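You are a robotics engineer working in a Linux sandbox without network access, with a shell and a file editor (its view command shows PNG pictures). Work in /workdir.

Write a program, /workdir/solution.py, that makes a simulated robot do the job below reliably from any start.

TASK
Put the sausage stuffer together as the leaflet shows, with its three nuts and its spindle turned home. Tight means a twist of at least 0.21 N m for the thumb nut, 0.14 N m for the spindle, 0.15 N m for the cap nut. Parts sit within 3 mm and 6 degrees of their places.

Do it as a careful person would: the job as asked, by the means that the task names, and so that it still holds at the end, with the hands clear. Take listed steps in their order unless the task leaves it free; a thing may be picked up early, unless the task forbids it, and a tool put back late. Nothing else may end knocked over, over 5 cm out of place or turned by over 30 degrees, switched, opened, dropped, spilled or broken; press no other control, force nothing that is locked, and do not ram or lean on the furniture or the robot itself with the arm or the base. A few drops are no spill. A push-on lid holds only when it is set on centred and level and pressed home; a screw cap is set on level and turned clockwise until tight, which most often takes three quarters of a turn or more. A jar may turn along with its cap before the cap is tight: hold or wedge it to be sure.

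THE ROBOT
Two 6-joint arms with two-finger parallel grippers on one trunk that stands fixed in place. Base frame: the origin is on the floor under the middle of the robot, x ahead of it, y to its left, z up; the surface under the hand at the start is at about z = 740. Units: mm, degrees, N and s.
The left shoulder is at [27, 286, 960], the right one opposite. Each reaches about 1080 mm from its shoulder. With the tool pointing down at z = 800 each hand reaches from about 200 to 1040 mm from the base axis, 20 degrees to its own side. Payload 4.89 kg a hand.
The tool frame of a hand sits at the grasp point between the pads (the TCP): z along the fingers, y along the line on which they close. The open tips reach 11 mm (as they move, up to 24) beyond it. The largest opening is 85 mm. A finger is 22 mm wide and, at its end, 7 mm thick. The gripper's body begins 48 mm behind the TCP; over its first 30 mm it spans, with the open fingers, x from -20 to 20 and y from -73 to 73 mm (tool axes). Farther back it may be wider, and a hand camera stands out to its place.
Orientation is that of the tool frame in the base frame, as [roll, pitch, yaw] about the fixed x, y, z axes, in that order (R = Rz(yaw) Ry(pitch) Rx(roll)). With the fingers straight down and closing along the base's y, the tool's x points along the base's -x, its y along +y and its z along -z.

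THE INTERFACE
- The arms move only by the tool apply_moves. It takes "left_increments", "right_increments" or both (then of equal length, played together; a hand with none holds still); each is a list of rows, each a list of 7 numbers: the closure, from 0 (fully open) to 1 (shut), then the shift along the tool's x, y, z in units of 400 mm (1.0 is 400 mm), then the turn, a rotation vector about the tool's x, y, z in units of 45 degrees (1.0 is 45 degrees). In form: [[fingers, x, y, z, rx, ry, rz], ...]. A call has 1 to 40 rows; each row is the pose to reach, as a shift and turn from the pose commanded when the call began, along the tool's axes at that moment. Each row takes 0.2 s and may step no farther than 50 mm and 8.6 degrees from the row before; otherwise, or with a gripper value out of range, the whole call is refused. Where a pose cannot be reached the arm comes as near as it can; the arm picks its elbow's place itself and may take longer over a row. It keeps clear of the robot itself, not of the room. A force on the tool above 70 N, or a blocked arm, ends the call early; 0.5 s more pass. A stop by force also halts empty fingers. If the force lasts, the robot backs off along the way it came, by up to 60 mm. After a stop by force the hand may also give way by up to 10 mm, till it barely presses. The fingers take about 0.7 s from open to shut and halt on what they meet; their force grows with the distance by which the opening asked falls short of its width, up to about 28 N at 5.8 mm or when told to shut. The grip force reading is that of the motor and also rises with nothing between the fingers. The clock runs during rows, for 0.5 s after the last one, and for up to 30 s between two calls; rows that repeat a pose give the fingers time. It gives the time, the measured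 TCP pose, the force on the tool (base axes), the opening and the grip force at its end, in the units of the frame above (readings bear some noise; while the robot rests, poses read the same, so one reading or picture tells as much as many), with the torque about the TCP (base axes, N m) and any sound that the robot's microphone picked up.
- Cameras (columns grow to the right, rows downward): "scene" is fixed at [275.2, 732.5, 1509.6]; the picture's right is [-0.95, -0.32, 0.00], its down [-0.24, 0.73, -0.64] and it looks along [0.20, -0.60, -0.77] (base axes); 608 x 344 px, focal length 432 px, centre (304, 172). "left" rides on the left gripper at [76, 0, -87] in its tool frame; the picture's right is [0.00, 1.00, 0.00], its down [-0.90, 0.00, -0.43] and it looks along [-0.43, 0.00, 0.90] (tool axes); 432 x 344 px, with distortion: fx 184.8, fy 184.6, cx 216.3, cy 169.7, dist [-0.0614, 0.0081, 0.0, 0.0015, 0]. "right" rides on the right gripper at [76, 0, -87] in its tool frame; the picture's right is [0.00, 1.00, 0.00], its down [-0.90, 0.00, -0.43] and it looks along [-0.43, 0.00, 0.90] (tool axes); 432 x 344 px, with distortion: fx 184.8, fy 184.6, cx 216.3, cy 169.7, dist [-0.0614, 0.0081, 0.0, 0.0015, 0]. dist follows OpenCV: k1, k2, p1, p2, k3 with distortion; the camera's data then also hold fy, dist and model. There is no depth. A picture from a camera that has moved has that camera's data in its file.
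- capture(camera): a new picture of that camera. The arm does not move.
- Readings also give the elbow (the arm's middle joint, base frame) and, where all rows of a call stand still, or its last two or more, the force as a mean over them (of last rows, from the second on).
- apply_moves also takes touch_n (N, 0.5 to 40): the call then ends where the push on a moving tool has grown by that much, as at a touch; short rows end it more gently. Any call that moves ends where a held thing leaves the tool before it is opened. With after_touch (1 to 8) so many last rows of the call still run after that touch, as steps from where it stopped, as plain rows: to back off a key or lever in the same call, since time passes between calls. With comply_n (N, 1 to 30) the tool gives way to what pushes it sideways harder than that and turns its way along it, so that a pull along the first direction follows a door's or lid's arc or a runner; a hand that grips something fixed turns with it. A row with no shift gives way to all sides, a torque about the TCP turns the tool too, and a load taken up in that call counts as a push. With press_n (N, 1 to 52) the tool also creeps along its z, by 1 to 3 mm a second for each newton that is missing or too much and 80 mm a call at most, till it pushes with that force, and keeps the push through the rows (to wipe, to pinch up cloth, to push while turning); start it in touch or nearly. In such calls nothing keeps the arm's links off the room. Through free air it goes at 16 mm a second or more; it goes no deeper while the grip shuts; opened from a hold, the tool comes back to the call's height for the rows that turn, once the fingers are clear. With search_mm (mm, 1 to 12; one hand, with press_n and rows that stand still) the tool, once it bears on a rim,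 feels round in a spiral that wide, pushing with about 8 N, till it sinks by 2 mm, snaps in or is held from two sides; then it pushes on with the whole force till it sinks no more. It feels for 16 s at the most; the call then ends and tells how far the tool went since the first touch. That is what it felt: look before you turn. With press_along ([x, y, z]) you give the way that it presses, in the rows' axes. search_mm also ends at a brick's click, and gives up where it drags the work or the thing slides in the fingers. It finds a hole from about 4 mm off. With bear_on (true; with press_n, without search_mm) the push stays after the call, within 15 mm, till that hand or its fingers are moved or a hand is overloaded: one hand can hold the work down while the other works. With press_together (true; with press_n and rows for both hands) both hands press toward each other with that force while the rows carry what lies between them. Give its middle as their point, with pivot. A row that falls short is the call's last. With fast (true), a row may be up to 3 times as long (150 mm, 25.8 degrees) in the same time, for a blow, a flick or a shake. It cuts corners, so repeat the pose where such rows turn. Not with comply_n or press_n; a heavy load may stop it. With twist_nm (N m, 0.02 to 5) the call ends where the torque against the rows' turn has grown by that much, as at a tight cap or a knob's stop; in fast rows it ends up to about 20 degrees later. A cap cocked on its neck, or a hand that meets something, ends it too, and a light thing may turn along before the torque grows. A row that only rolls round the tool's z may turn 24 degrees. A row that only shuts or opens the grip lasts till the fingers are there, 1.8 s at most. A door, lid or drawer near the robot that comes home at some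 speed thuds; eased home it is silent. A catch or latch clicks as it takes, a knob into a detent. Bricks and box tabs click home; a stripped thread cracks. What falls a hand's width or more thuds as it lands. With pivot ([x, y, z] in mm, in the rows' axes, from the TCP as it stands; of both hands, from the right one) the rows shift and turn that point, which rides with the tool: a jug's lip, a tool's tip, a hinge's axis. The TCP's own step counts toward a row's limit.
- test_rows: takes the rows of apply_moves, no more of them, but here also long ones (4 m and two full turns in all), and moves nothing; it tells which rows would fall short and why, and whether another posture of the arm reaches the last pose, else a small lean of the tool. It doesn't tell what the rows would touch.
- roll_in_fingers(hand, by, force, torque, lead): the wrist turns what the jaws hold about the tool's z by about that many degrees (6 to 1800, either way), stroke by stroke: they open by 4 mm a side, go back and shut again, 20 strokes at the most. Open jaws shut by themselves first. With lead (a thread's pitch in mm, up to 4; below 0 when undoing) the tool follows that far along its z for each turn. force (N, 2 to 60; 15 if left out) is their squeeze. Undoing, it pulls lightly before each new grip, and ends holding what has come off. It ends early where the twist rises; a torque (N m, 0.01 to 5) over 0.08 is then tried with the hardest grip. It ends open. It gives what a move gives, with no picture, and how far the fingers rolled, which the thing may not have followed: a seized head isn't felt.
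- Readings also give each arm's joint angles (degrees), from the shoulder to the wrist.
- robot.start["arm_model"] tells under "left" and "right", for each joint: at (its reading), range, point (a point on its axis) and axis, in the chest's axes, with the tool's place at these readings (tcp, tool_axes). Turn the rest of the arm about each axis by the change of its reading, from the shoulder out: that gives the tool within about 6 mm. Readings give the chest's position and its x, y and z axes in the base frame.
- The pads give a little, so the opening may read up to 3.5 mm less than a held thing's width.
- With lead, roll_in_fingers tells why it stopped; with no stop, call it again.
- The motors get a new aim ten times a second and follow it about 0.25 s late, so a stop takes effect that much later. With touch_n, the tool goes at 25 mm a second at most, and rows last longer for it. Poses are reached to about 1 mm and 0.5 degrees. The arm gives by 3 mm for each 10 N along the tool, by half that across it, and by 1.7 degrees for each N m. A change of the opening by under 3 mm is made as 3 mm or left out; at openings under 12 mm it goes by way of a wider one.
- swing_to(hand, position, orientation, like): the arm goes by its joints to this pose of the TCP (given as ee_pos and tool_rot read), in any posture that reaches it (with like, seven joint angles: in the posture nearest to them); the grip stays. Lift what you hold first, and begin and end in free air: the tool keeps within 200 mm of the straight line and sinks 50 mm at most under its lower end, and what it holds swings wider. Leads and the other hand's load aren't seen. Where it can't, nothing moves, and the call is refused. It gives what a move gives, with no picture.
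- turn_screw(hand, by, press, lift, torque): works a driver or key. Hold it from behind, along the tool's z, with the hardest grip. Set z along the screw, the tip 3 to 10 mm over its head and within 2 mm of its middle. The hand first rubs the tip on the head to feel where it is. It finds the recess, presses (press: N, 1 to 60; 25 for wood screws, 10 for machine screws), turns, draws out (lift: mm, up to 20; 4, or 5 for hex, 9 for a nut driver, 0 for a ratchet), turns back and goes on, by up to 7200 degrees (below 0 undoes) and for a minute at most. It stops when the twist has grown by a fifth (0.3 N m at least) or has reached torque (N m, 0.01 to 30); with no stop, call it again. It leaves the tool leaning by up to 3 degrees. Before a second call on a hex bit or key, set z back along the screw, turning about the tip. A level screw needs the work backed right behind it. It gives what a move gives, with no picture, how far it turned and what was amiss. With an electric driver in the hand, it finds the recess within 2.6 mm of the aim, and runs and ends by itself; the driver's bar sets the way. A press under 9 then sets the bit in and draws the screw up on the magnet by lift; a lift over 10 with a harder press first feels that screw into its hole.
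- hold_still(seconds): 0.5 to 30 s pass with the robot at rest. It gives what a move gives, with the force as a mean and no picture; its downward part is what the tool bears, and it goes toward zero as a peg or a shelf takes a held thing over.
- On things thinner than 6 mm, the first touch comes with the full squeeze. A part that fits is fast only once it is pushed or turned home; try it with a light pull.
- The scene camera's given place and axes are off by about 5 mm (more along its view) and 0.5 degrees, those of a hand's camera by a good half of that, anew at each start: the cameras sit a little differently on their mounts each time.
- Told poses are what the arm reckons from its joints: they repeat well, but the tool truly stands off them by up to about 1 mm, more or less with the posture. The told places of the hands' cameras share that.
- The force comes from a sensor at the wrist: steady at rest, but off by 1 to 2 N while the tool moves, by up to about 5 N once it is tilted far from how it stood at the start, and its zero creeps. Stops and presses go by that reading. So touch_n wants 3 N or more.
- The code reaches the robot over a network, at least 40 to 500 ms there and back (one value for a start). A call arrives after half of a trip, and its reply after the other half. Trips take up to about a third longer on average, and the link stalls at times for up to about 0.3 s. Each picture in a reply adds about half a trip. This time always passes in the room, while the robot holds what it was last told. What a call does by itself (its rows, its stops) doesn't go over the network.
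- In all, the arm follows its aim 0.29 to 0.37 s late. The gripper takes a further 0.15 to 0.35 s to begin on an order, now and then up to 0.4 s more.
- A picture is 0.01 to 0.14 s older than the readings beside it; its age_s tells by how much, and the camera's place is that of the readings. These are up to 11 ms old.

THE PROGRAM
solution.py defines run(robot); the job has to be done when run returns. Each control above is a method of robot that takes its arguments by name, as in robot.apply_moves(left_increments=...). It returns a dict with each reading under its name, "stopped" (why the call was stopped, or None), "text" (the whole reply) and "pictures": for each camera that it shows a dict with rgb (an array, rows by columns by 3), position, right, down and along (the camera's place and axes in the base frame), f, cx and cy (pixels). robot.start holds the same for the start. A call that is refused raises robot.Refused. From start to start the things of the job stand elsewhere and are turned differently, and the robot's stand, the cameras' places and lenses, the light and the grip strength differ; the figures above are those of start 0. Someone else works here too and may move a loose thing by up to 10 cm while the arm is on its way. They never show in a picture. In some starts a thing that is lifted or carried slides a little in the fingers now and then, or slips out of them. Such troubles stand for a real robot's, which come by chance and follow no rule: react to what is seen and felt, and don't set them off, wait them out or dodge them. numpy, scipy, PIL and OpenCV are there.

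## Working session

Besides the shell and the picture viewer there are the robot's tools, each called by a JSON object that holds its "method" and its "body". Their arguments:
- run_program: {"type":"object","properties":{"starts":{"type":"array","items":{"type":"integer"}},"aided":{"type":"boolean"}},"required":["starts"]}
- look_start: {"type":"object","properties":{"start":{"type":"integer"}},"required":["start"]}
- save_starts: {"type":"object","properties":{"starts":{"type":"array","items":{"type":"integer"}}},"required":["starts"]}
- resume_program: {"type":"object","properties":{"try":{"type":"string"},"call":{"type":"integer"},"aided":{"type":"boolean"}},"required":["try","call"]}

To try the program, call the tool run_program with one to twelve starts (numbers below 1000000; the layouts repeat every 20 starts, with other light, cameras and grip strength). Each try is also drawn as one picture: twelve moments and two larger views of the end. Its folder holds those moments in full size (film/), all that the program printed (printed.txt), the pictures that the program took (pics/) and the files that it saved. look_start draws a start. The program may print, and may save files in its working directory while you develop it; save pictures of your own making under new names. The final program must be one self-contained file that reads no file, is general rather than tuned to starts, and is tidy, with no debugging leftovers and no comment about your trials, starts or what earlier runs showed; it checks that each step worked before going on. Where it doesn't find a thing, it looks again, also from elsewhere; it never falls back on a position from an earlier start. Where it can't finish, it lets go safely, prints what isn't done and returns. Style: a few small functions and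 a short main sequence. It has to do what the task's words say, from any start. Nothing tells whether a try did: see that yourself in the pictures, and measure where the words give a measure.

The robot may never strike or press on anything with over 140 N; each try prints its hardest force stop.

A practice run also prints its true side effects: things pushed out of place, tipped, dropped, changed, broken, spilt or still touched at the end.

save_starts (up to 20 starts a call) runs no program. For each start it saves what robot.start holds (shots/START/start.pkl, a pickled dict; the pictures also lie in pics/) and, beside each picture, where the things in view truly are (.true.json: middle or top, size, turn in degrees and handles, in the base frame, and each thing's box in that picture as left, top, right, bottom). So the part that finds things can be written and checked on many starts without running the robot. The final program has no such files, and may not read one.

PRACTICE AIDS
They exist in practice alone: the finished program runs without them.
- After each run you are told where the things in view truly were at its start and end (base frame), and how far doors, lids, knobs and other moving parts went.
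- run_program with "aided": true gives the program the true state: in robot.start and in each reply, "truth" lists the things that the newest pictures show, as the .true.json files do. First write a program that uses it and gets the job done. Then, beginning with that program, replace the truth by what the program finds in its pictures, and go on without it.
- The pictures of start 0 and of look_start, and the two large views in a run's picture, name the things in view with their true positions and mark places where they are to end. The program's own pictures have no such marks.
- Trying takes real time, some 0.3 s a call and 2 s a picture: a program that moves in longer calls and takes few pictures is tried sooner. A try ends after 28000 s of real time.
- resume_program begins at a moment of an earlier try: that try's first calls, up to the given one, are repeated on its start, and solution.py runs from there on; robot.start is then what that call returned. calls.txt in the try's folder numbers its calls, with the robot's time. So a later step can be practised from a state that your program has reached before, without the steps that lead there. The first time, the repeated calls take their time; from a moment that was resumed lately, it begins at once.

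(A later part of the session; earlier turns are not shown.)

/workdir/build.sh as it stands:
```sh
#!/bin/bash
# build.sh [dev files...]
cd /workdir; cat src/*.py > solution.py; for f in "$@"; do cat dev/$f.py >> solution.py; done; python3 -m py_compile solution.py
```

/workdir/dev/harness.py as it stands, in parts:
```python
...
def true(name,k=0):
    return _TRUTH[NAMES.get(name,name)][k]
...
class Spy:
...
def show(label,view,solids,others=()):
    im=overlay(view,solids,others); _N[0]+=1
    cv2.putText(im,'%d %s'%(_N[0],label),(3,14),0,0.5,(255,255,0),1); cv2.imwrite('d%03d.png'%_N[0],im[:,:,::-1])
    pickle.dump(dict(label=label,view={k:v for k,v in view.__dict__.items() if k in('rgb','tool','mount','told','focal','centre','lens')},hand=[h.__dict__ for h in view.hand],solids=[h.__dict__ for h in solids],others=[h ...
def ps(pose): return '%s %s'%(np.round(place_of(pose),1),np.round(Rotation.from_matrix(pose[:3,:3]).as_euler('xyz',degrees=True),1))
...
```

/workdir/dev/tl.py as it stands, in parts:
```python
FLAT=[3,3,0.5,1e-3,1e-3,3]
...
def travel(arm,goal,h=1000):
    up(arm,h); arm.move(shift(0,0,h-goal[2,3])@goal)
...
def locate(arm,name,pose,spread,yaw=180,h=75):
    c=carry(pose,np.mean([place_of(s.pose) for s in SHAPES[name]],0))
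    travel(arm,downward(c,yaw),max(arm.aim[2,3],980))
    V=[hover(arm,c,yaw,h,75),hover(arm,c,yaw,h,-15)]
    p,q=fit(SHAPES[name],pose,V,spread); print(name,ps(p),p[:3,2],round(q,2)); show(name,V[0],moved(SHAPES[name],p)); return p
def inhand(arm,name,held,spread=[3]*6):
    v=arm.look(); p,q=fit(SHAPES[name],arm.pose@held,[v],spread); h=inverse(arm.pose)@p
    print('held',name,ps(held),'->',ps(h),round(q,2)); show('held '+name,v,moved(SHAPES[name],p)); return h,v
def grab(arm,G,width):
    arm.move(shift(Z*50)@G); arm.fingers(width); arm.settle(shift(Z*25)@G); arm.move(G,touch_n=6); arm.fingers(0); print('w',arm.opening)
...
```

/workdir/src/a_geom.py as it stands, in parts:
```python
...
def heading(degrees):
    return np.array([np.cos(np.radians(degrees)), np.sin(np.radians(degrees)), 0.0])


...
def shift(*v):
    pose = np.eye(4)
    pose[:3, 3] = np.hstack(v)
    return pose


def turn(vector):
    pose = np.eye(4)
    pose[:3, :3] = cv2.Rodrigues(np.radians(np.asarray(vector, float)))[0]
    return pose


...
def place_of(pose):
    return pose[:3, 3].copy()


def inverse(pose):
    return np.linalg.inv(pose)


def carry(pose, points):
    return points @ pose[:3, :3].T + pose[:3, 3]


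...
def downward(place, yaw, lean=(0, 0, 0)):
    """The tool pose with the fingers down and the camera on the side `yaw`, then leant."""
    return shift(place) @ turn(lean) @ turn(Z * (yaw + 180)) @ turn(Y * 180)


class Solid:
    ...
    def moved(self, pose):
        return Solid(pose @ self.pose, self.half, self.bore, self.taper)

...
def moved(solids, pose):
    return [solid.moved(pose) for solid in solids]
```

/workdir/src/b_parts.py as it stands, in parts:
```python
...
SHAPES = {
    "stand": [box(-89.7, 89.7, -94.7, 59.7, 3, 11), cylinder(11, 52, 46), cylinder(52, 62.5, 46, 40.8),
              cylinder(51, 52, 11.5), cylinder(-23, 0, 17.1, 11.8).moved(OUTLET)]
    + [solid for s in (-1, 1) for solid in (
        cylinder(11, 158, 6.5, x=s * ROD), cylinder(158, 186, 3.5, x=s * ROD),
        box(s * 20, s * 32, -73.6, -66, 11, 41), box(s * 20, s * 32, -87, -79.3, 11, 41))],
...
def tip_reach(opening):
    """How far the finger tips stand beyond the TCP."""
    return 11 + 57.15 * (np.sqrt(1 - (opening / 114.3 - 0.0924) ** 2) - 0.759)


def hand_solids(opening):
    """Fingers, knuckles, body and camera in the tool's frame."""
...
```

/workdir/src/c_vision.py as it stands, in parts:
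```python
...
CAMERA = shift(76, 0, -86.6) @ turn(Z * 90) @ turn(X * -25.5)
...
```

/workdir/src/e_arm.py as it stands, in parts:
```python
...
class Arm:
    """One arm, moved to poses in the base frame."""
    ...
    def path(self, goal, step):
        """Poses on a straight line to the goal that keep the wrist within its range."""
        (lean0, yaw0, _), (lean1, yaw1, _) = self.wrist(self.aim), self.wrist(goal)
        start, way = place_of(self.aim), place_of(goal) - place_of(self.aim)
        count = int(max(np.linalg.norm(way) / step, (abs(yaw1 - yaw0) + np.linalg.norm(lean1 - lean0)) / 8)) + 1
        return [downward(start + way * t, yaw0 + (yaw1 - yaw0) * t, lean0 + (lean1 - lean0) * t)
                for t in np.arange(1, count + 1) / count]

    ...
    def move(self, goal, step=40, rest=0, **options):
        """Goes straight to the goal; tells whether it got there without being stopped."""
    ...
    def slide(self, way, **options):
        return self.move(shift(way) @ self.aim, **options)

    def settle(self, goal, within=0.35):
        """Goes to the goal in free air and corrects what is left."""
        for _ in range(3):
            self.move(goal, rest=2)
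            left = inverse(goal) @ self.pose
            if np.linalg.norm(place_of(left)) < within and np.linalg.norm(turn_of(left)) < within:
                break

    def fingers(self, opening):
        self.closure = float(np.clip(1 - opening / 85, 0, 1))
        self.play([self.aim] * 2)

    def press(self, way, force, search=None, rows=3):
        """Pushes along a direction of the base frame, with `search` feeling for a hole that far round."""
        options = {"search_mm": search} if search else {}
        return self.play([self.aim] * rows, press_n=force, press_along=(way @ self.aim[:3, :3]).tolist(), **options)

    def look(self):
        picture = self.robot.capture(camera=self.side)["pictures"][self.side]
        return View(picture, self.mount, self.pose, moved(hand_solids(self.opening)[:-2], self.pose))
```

View /workdir/tmp/a.png

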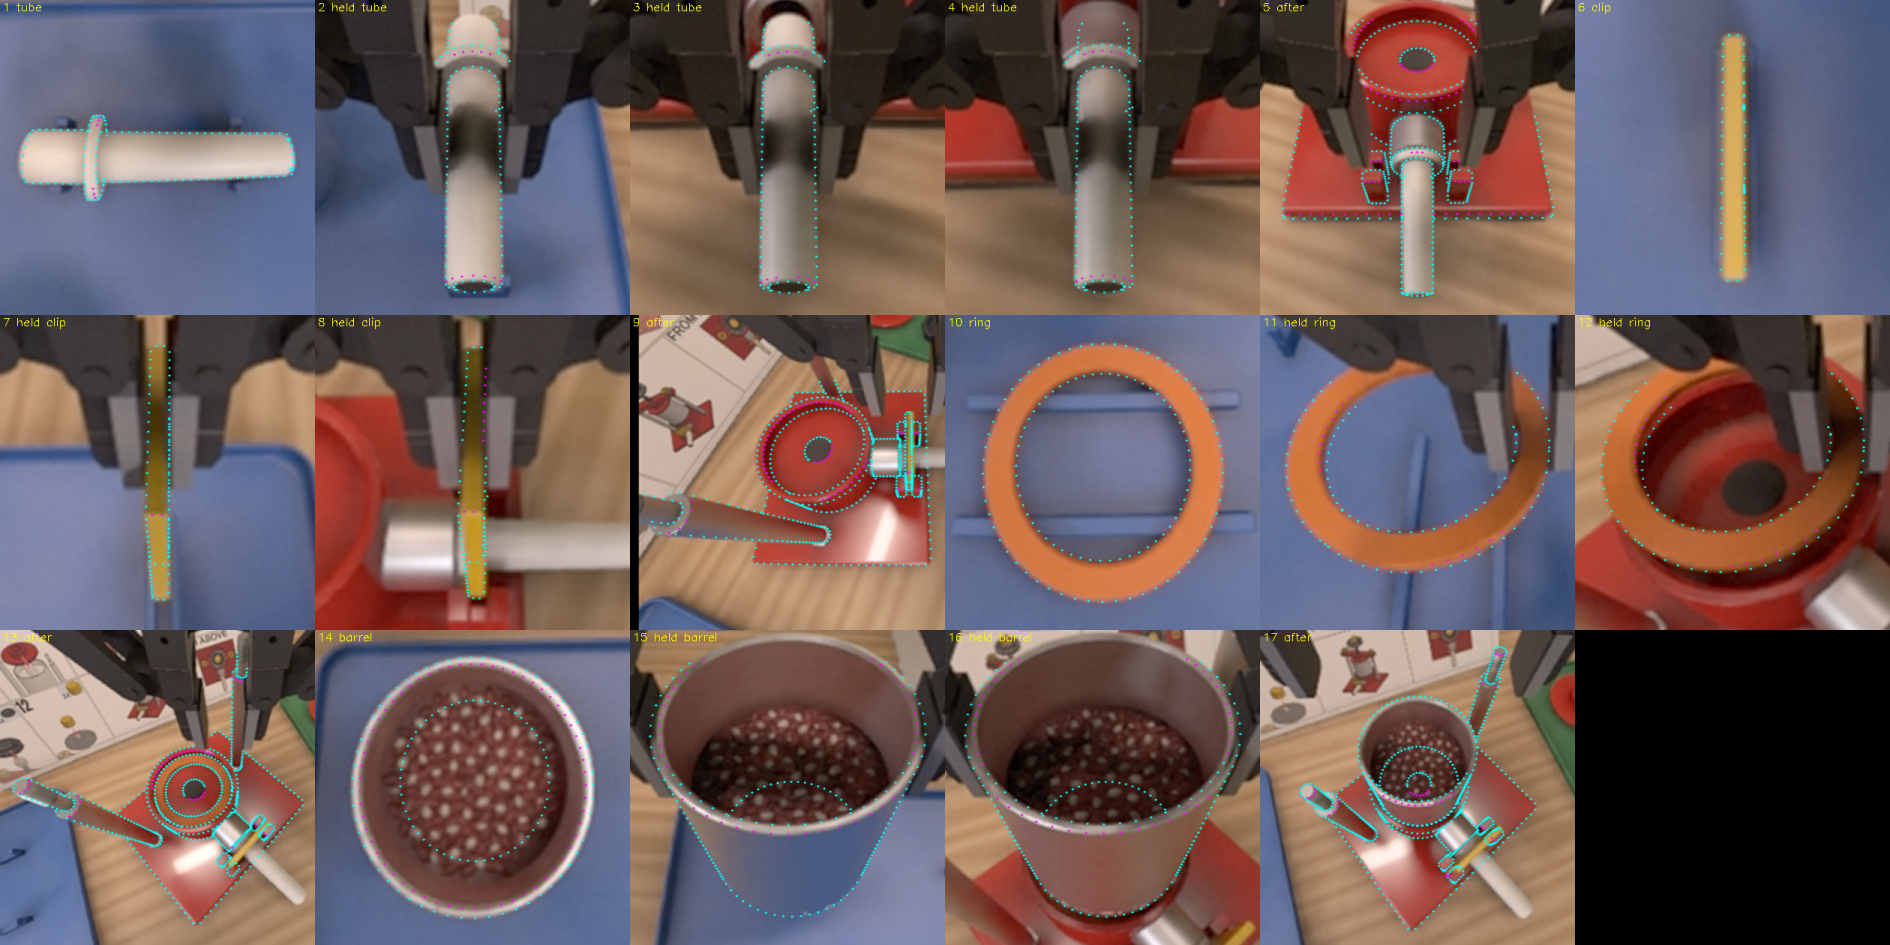

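View /workdir/runs/009_start19/film.png

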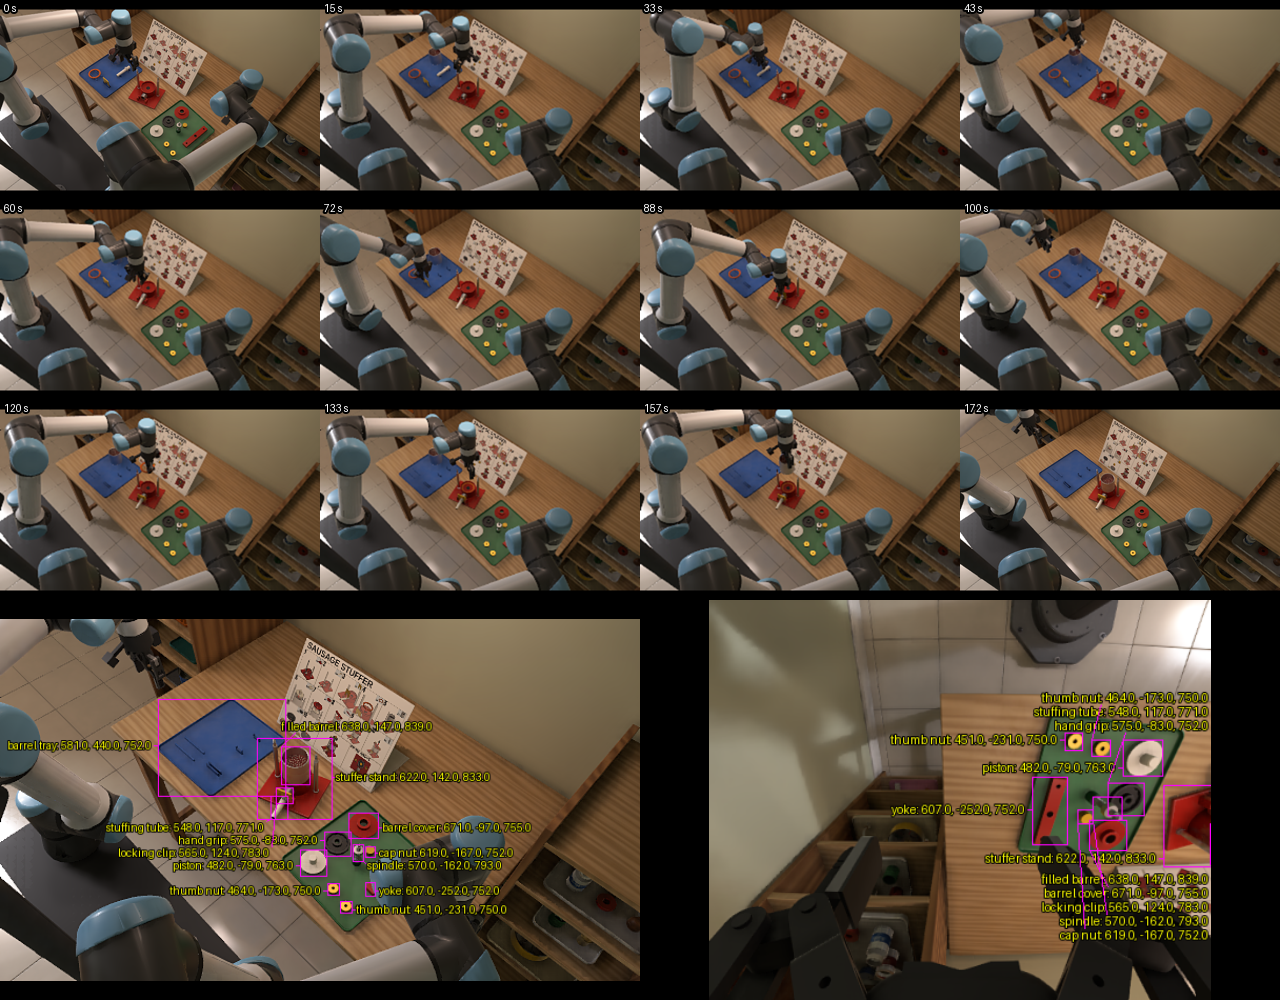

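```bash
cd /workdir; cat >> dev/tl.py <<'E'
def camgo(A,target,az,el,dist,lift=0):
    along=heading(az)*np.cos(np.radians(el))-Z*np.sin(np.radians(el)); pos=np.asarray(target,float)-along*dist
    along=heading(az)*np.cos(np.radians(el-lift))-Z*np.sin(np.radians(el-lift)); r=heading(az+90)
    C=shift(pos); C[:3,:3]=np.column_stack([r,np.cross(along,r),along]); A.move(C@inverse(CAMERA),rest=3); return A.look()
def put(A,name,held,seat,yaw,above,h=1030,force=8):
    T=downward([0,0,0],yaw); T=shift(place_of(seat)-place_of(T@held))@T
    travel(A,T,h); A.move(shift(Z*(above+20))@T); A.settle(shift(Z*above)@T); inhand(A,name,held)
    A.move(shift(-Z*10)@T,touch_n=5); print('left',ps(inverse(T)@A.pose)); return T
E
cat > dev/t2.py <<'E'
def run(robot):
    robot=Spy(robot); print(os.getcwd(),os.path.exists('/workdir/tmp/m19.npy'),robot.start.keys())
    L=Arm(robot,'left'); R=Arm(robot,'right'); R.mount[:]=[-0.18,-0.9,6.37,0.2,0.35,0.16]
    stand=shift(637.3,147.1,740)@turn(Z*-71.9); sy=-71.9; S=moved(SHAPES['stand'],stand)
    L.move(downward([520,330,1000],-90),rest=2)
    R.move(downward([330,150,1050],180)); v=camgo(R,[520,300,1080],35,15,260); show('hand',v,moved(hand_solids(85),L.pose)); print(ps(L.pose))
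    L.move(downward([520,330,1000],180),rest=2); v=R.look(); show('hand',v,moved(hand_solids(85),L.pose)); print(ps(L.pose))
    L.move(downward([520,330,1000],125),rest=2); L.fingers(20); v=R.look(); show('hand',v,moved(hand_solids(20),L.pose)); print(ps(L.pose))
    L.move(downward([450,500,1080],180))
    c=carry(stand,np.array([0,-76,32]))
    R.move(downward([*(c-heading(sy+90)*60)[:2],1000],sy-90))
    v=camgo(R,c,sy+90,30,150); show('clip',v,moved(SHAPES['clip'],stand@shift(0,-76.45,14)))
    R.move(downward([*(c-heading(sy+90)*60)[:2],1000],sy-90))
    R.move(downward([500,-60,1000],180)); R.look()
    P=lambda *a: shift(*a)
    piston=locate(R,'piston',P(482,-79,744),FLAT)
    grab(R,downward(place_of(piston)+Z*(38-16+tip_reach(20)),180),40); held=inverse(R.pose)@piston; R.slide(Z*60,rest=2); print(R.force); inhand(R,'piston',held)
    T=put(R,'piston',held,stand@shift(0,0,110),sy+180+90,38)
    R.press(-Z,10); print('left',ps(inverse(T)@R.pose))
    R.fingers(32); R.slide(Z*80,rest=2); show('after',R.look(),moved(SHAPES['piston'],shift(*stand[:2,3],true('piston')['foot_top_z'][0]))); print(true('piston')); print('CALL',robot.n)
    R.fingers(85)
    cover=locate(R,'cover',P(671,-97,744),FLAT)
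    grab(R,downward(place_of(cover)+Z*(12+tip_reach(40)),180),58); held=inverse(R.pose)@cover; R.slide(Z*60,rest=2); print(R.force); inhand(R,'cover',held)
    T=put(R,'cover',held,stand@shift(0,0,136),sy+180+90,15)
    R.press(-Z,10); print('left',ps(inverse(T)@R.pose))
    R.fingers(55); R.slide(Z*80,rest=2); show('after',R.look(),moved(SHAPES['cover'],shift(*stand[:2,3],true('cover')['foot_top_z'][0]))); print(true('cover')); print('CALL',robot.n)
    R.fingers(85)
    yoke=locate(R,'yoke',P(607,-252,744)@turn(Z*-5),FLAT,h=100)
    grab(R,yoke@downward([0,0,3+tip_reach(30)],180),48); held=inverse(R.pose)@yoke; R.slide(Z*100,rest=2); print(R.force); inhand(R,'yoke',held)
    T=put(R,'yoke',held,stand@shift(0,0,158),sy+180,33)
    if np.linalg.norm(place_of(inverse(T)@R.pose))>20: R.press(-Z,8,4); print('left',ps(inverse(T)@R.pose))
    R.press(-Z,10); print('left',ps(inverse(T)@R.pose))
    R.fingers(48); R.slide(Z*80,rest=2); show('after',R.look(),moved(SHAPES['yoke'],stand@shift(0,0,true('yoke')['foot_top_z'][0]-740))); print(true('yoke')); print('CALL',robot.n)
E
./build.sh harness tl t2
```

```text
(no output)
```

{"method": "resume_program", "body": {"try": "runs/009_start19", "call": 118, "aided": true}}

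```text
start 19: the program ran to its end; ended at 310 s after 97 calls; force stops 0; side effects: none; picture: runs/010_start19/film.png
truly, at the start (base frame, mm): stuffer stand middle [622.0, 142.0, 833.0], turned -72.0 degrees; sealing ring middle [495.0, 499.0, 754.0], turned -90.0 degrees; filled barrel middle [672.0, 496.0, 786.0], turned -125.0 degrees; piston middle [482.0, -79.0, 763.0], turned -95.0 degrees; barrel cover middle [671.0, -97.0, 755.0], turned -95.0 degrees; yoke middle [607.0, -252.0, 752.0], turned -5.0 degrees; hand grip middle [575.0, -83.0, 752.0], turned -95.0 degrees; stuffing tube middle [635.0, 376.0, 764.0], turned -90.0 degrees; locking clip middle [496.0, 374.0, 773.0], turned -90.0 degrees; thumb nut middle [464.0, -173.0, 750.0], turned -95.0 degrees; thumb nut middle [451.0, -231.0, 750.0], turned -143.0 degrees; spindle middle [570.0, -162.0, 793.0], turned -95.0 degrees; cap nut middle [619.0, -167.0, 752.0], turned -6.0 degrees; salt shaker middle [850.0, -620.0, 898.0], turned -90.0 degrees; spindle tray middle [570.0, -157.0, 753.0], turned -95.0 degrees; sausage stuffer leaflet middle [873.0, 178.0, 873.0], turned -90.0 degrees
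truly, at the end (base frame, mm): stuffer stand middle [622.0, 142.0, 833.0], turned -72.0 degrees; sealing ring middle [638.0, 148.0, 794.0], turned -26.0 degrees; filled barrel middle [638.0, 147.0, 839.0], turned -148.0 degrees; piston middle [638.0, 148.0, 871.0], turned -77.0 degrees; barrel cover middle [638.0, 147.0, 887.0], turned -77.0 degrees; yoke middle [639.0, 147.0, 918.0], turned -72.0 degrees; hand grip middle [575.0, -83.0, 752.0], turned -95.0 degrees; stuffing tube middle [548.0, 117.0, 771.0], turned -71.0 degrees; locking clip middle [565.0, 124.0, 783.0], turned -72.0 degrees; thumb nut middle [464.0, -173.0, 750.0], turned -95.0 degrees; thumb nut middle [451.0, -231.0, 750.0], turned -143.0 degrees; spindle middle [570.0, -162.0, 793.0], turned -95.0 degrees; cap nut middle [619.0, -167.0, 752.0], turned -6.0 degrees; sausage stuffer leaflet middle [873.0, 178.0, 873.0], turned -90.0 degrees; barrel tray middle [581.0, 440.0, 752.0], turned -90.0 degrees; spindle tray middle [570.0, -157.0, 753.0], turned -95.0 degrees
pose now lies on the row's line, as far along as the tool got
left [ 0.2  0.  -2. ] [-0.1 -0.2  0.1]
  #38 apply_moves right {'press_n': 10, 'press_along': [0.0, -0.0, 1.0]} p=[637.0, 147.4, 898.5] f=[-0.9, -0.7, 8.4] t=[-0.08, 0.1, 0.0] w=22.1 :: 
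left [ 0.2  0.  -1.9] [-0.1 -0.3  0.1]
{'name': 'piston', 'centre': [638.0, 148.0, 871.0], 'size': [73.0, 73.0, 38.0], 'yaw': -77.0, 'tilt': 0, 'foot_top_z': [852.0, 890.0]}
CALL 41
cover [669.9 -97.4 743.6] [ 0.  0. -0.] [0. 0. 1.] 0.61
  #54 apply_moves right {'touch_n': 6} p=[670.0, -97.3, 778.1] f=[0.0, -0.2, 0.6] t=[0.04, 0.02, 0.02] w=58.4 :: 
w 39.6
[ 0.  -0.3 -0.6]
held cover [ 0.1 -0.1 34.8] [-180.    -0.2  179.7] -> [-0.   0.2 34.9] [179.5  -0.1 179.7] 0.65
held cover [ 0.1 -0.1 34.8] [-180.    -0.2  179.7] -> [ 0.4  0.1 34.6] [179.9  -0.4 179.7] 0.61
  #65 apply_moves right {'touch_n': 5} p=[637.2, 147.4, 910.3] f=[0.3, 0.3, 0.9] t=[0.01, 0.02, 0.03] w=39.6 :: stopped in row 1 (right hand): the force on the tool changed by as much as was asked; the commanded pose now lies on the row's line, as far along as the tool got
left [0.1 0.3 0.5] [ 0.1 -0.1  0.1]
  #66 apply_moves right {'press_n': 10, 'press_along': [0.0, 0.0, 1.0]} p=[637.2, 147.5, 910.3] f=[-0.4, -0.6, 7.8] t=[-0.07, 0.15, 0.03] w=39.6 :: 
left [0.1 0.4 0.5] [ 0.1 -0.1  0.1]
{'name': 'barrel cover', 'centre': [638.0, 147.0, 887.0], 'size': [86.0, 86.0, 22.0], 'yaw': -77.0, 'tilt': 0, 'foot_top_z': [876.0, 898.0]}
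CALL 69
yoke [ 606.3 -252.2  743.5] [ 0.  0. -5.] [0. 0. 1.] 0.85
  #82 apply_moves right {'touch_n': 6} p=[606.7, -251.7, 770.6] f=[-0.1, -1.1, 0.0] t=[0.16, -0.02, 0.03] w=47.9 :: 
w 30.0
[-0.4 -0.2 -1.4]
held yoke [ 0.5 -0.8 27.1] [179.7  -0.3 179.6] -> [ 0.3  0.2 27.2] [180.    0.2 179.8] 0.81
held yoke [ 0.5 -0.8 27.1] [179.7  -0.3 179.6] -> [ 0.1 -0.1 26.9] [ 178.6   -0.3 -179.9] 0.71
  #93 apply_moves right {'touch_n': 5} p=[638.2, 146.4, 936.9] f=[0.0, -0.7, -0.4] t=[0.04, 0.01, 0.0] w=30.0 :: stopped in row 2 (right hand): the force on the tool changed by as much as was asked; the commanded pose now lies on the row's line, as far along as the tool got
left [ -0.5  -0.1 -11.8] [-0.2  0.1  0.1]
  #94 apply_moves right {'press_n': 10, 'press_along': [-0.0, -0.0, 1.0]} p=[638.3, 146.5, 936.7] f=[-0.6, -0.6, 7.7] t=[-0.14, 0.08, -0.01] w=30.0 :: 
left [ -0.4  -0.  -11.6] [-0.4 -0.1  0.2]
{'name': 'yoke', 'centre': [639.0, 147.0, 918.0], 'size': [164.0, 30.0, 16.0], 'yaw': -72.0, 'tilt': 0, 'foot_top_z': [910.0, 926.0]}
CALL 97
```

```bash
cd /workdir && ls -la . src dev runs && cat build.sh && cat src/a_geom.py src/b_parts.py
```

```text
.:
total 84
drwxr-xr-x 10 agent agent  4096 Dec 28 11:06 .
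drwxr-xr-x 22 root  root   4096 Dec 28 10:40 ..
drwxr-xr-x  2 agent agent  4096 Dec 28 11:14 __pycache__
-rwxr-xr-x  1 agent agent   167 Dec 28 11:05 build.sh
drwxr-xr-x  2 agent agent  4096 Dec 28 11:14 dev
-rwxr-xr-x  1 agent agent   534 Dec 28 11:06 dm.sh
-rw-r--r--  1 agent agent   648 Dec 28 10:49 mont.py
drwxr-xr-x  2 agent agent  4096 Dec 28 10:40 pics
drwxr-xr-x 11 agent agent  4096 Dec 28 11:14 runs
drwxr-xr-x 22 agent agent  4096 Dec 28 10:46 shots
-rw-r--r--  1 agent agent 26117 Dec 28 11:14 solution.py
drwxr-xr-x  2 agent agent  4096 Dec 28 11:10 src
drwxr-xr-x  3 agent agent  4096 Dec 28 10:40 start0
drwxr-xr-x  2 agent agent  4096 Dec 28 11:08 tmp
-rw-r--r--  1 agent agent   268 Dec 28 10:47 up.py

dev:
total 40
drwxr-xr-x  2 agent agent 4096 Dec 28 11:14 .
drwxr-xr-x 10 agent agent 4096 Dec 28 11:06 ..
-rw-r--r--  1 agent agent 3721 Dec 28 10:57 base0.py
-rw-r--r--  1 agent agent 3793 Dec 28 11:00 ef.py
-rw-r--r--  1 agent agent 2884 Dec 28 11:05 harness.py
-rw-r--r--  1 agent agent 2361 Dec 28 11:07 off.py
-rw-r--r--  1 agent agent 3800 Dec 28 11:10 t1.py
-rw-r--r--  1 agent agent 2790 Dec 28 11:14 t2.py
-rw-r--r--  1 agent agent 2210 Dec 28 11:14 tl.py
-rw-r--r--  1 agent agent 1821 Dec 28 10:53 vt.py

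runs:
total 44
drwxr-xr-x 11 agent agent 4096 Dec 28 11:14 .
drwxr-xr-x 10 agent agent 4096 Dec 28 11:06 ..
drwxr-xr-x  3 agent agent 4096 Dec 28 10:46 002_start1
drwxr-xr-x  4 agent agent 4096 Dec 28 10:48 003_start1
drwxr-xr-x  4 agent agent 4096 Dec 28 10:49 004_start1
drwxr-xr-x  4 agent agent 4096 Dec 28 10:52 005_start19
drwxr-xr-x  4 agent agent 4096 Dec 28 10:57 006_start19
drwxr-xr-x  4 agent agent 4096 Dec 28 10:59 007_start19
drwxr-xr-x  4 agent agent 4096 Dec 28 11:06 008_start19
drwxr-xr-x  4 agent agent 4096 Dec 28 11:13 009_start19
drwxr-xr-x  4 agent agent 4096 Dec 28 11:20 010_start19

src:
total 32
drwxr-xr-x  2 agent agent 4096 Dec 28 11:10 .
drwxr-xr-x 10 agent agent 4096 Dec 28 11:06 ..
-rw-r--r--  1 agent agent 5901 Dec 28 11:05 a_geom.py
-rw-r--r--  1 agent agent 2331 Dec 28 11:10 b_parts.py
-rw-r--r--  1 agent agent 6168 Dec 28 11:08 c_vision.py
-rw-r--r--  1 agent agent 3833 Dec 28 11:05 e_arm.py
#!/bin/bash
# build.sh [dev files...]
cd /workdir; cat src/*.py > solution.py; for f in "$@"; do cat dev/$f.py >> solution.py; done; python3 -m py_compile solution.py
"""Puts the sausage stuffer together in the order of its leaflet.

Every part is a small model of boxes and cylinders. Colour tells roughly where it lies, the model's
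edges are then fitted to the hand cameras' pictures, on the table, in the fingers and once in place.
Poses are 4 x 4 matrices; units are mm, degrees, N and N m.
"""
import cv2
import numpy as np
from scipy.spatial.transform import Rotation

X, Y, Z = np.eye(3)
TABLE = 740.0
TRAY = TABLE + 4


class Failed(Exception):
    """A step didn't work."""


# ---------------------------------------------------------------- geometry

def unit(v):
    return v / (np.linalg.norm(v, axis=-1, keepdims=True) + 1e-12)


def heading(degrees):
    return np.array([np.cos(np.radians(degrees)), np.sin(np.radians(degrees)), 0.0])


def azimuth(v):
    return np.degrees(np.arctan2(v[1], v[0]))


def shift(*v):
    pose = np.eye(4)
    pose[:3, 3] = np.hstack(v)
    return pose


def turn(vector):
    pose = np.eye(4)
    pose[:3, :3] = cv2.Rodrigues(np.radians(np.asarray(vector, float)))[0]
    return pose


def turn_of(pose):
    return Rotation.from_matrix(pose[:3, :3]).as_rotvec(degrees=True)


def place_of(pose):
    return pose[:3, 3].copy()


def inverse(pose):
    return np.linalg.inv(pose)


def carry(pose, points):
    return points @ pose[:3, :3].T + pose[:3, 3]


def swing(a, b):
    """The shortest turn that takes direction a to direction b, as a rotation vector."""
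    axis = np.cross(a, b)
    return unit(axis) * np.degrees(np.arctan2(np.linalg.norm(axis), a @ b))


def downward(place, yaw, lean=(0, 0, 0)):
    """The tool pose with the fingers down and the camera on the side `yaw`, then leant."""
    return shift(place) @ turn(lean) @ turn(Z * (yaw + 180)) @ turn(Y * 180)


class Solid:
    """A box, or a cylinder along its own z with a bore and a taper."""

    def __init__(self, pose, half, bore=None, taper=0.0):
        self.pose, self.half, self.bore, self.taper = pose, np.array(half, float), bore, taper

    def moved(self, pose):
        return Solid(pose @ self.pose, self.half, self.bore, self.taper)

    def distance(self, points):
        q = carry(inverse(self.pose), points)
        d = np.abs(q) - self.half
        if self.bore is not None:
            r = np.hypot(q[..., 0], q[..., 1])
            d = np.stack([np.maximum(r - self.half[0], self.bore - r if self.bore else -99), d[..., 2]], -1)
        return np.linalg.norm(np.maximum(d, 0), axis=-1) + np.minimum(d.max(-1), 0)

    def hides(self, points, eye):
        """Whether the solid stands between each point and the eye."""
        back = inverse(self.pose)
        p = carry(back, points)
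        d = carry(back, eye) - p + 1e-9
        half = self.half - min(0.4 + abs(self.taper), self.half.min() / 2)
        ends = np.sort([(-half - p) / d, (half - p) / d], axis=0)
        first, last = np.maximum(ends[0].max(1), 0), np.minimum(ends[1].min(1), 1)
        if self.bore is None:
            return first < last
        p, d = p[:, :2], d[:, :2]
        middle = -(p * d).sum(1) / (d * d).sum(1)
        span = np.sqrt(np.maximum(middle ** 2 - ((p * p).sum(1) - half[0] ** 2) / (d * d).sum(1), 0))
        first, last = np.maximum(first, middle - span), np.minimum(last, middle + span)
        widest = np.maximum(*(np.linalg.norm(p + d * t[:, None], axis=1) for t in (first, last)))
        return (first < last) & (widest > self.bore + 0.4)

    def edges(self, eye):
        """Rows of point, direction and 1 for an outline or 0 for a crease, as seen from the eye."""
        eye = carry(inverse(self.pose), eye)
        rows = np.vstack(self._box_edges(eye) if self.bore is None else self._round_edges(eye))
        return np.column_stack([carry(self.pose, rows[:, :3]), rows[:, 3:6] @ self.pose[:3, :3].T, rows[:, 6]])

    @staticmethod
    def _line(a, b, outline):
        count = int(np.clip(np.linalg.norm(b - a) / 3, 2, 24))
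        t = (np.arange(count)[:, None] + 0.7) / (count + 0.4)
        return np.column_stack([a + (b - a) * t, np.tile([*unit(b - a), outline], (count, 1))])

    def _box_edges(self, eye):
        lines = []
        for i, j, k in ((0, 1, 2), (1, 2, 0), (2, 0, 1)):
            for s, t in ((1, 1), (1, -1), (-1, 1), (-1, -1)):
                a, b = np.zeros((2, 3))
                a[[i, j, k]], b[[i, j, k]] = self.half[[i, j, k]] * [[-1, s, t], [1, s, t]]
                faces = int(s * eye[j] > self.half[j]) + int(t * eye[k] > self.half[k])
                if faces:
                    lines.append(self._line(a, b, faces == 1))
        return lines or [np.zeros((0, 7))]

    def _round_edges(self, eye):
        radius, _, height = self.half
        lines = []
        for end in (-1, 1):
            for r, outward in ((radius + end * self.taper, 1), (self.bore, -1))[:1 + (self.bore > 0)]:
                angle = np.linspace(0, 2 * np.pi, int(np.clip(2 * r, 12, 60)), endpoint=False)
                c, s, zero = np.cos(angle), np.sin(angle), 0 * angle
                wall, face = outward * (c * eye[0] + s * eye[1] - r) > 0, end * eye[2] > height
                lines.append(np.column_stack([r * c, r * s, zero + end * height, -s, c, zero, wall != face])[wall | face])
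        away = np.hypot(eye[0], eye[1])
        for side in (-1, 1) if away > radius + 1 else ():
            out = heading(azimuth(eye) + side * np.degrees(np.arccos(radius / away)))
            lines.append(self._line(out * (radius - self.taper) - Z * height, out * (radius + self.taper) + Z * height, 1))
        return lines


def box(x0, x1, y0, y1, z0, z1):
    return Solid(shift((x0 + x1) / 2, (y0 + y1) / 2, (z0 + z1) / 2), np.abs([x1 - x0, y1 - y0, z1 - z0]) / 2)


def cylinder(z0, z1, radius, bore=0.0, taper=0.0, x=0.0):
    return Solid(shift(x, 0, (z0 + z1) / 2), (radius, radius, (z1 - z0) / 2), bore, taper)


def moved(solids, pose):
    return [solid.moved(pose) for solid in solids]


# ---------------------------------------------------------------- the parts
# The stand's frame: origin on the table under the barrel, x toward a rod, the outlet along -y.
# Each part's frame: z along the way it is put on, origin at the end that goes first.

ROD = 66.0
OUTLET = shift(0, -68, 32) @ turn(X * 90)
SHAPES = {
    "stand": [box(-89.7, 89.7, -94.7, 59.7, 3, 11), cylinder(11, 52, 46), cylinder(52, 62.5, 46, 40.8),
              cylinder(51, 52, 11.5), cylinder(-23, 0, 17.1, 11.8).moved(OUTLET)]
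    + [solid for s in (-1, 1) for solid in (
        cylinder(11, 158, 6.5, x=s * ROD), cylinder(158, 186, 3.5, x=s * ROD),
        box(s * 20, s * 32, -73.6, -66, 11, 41), box(s * 20, s * 32, -87, -79.3, 11, 41))],
    "tube": [cylinder(0.5, 25.7, 10.3), cylinder(25.7, 29, 16), cylinder(29, 105.7, 8.86, taper=-0.75), cylinder(106.4, 106.5, 5.8)],
    "clip": [box(-25.5, 25.5, -2.5, 2.5, 30, 58), box(-25.5, -11, -2.5, 2.5, 0, 30), box(11, 25.5, -2.5, 2.5, 0, 30)],
    "ring": [cylinder(0, 5, 39.8, 29.8)],
    "barrel": [cylinder(0, 85, 39.8, 37.3)],
    "piston": [cylinder(0, 14, 36.5), cylinder(14, 38, 9.8)],
    "cover": [cylinder(0, 6, 36.5, 12), cylinder(6, 10, 42.8, 12), cylinder(10, 21.5, 19.6, 12)],
    "yoke": [box(-82, 82, -15, 15, 0, 16), cylinder(15.9, 16, 7.4)] + [cylinder(15.9, 16, 4.4, x=s * ROD) for s in (-1, 1)],
    "thumb nut": [cylinder(0, 13, 14.5, 4.1)],
    "spindle": [cylinder(0, 56, 6.6), cylinder(56, 72, 13.6), cylinder(72, 87, 5.8), cylinder(87, 98, 3.6)],
    "hand grip": [cylinder(0, 11, 36.3, 30), cylinder(0, 5, 30, 13.5), cylinder(0, 16, 13.5, 7.6)],
    "cap nut": [cylinder(0, 17, 13)],
}


def tip_reach(opening):
    """How far the finger tips stand beyond the TCP."""
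    return 11 + 57.15 * (np.sqrt(1 - (opening / 114.3 - 0.0924) ** 2) - 0.759)


def hand_solids(opening):
    """Fingers, knuckles, body and camera in the tool's frame."""
    tip, pad = tip_reach(opening), opening / 2
    return [solid for s in (-1, 1) for solid in (
        box(-11, 11, s * pad, s * (pad + 7), tip - 11, tip), box(-11, 11, s * pad, s * (pad + 13), tip - 38, tip - 11),
        box(-17, 17, s * (pad + 1.5), s * (pad + 31), -48, tip - 40))] + [
        box(-20, 20, -45 - pad * 0.66, 45 + pad * 0.66, -78, -48), box(-45, 45, -62, 62, -220, -78), box(40, 100, -25, 25, -125, -78)]
```

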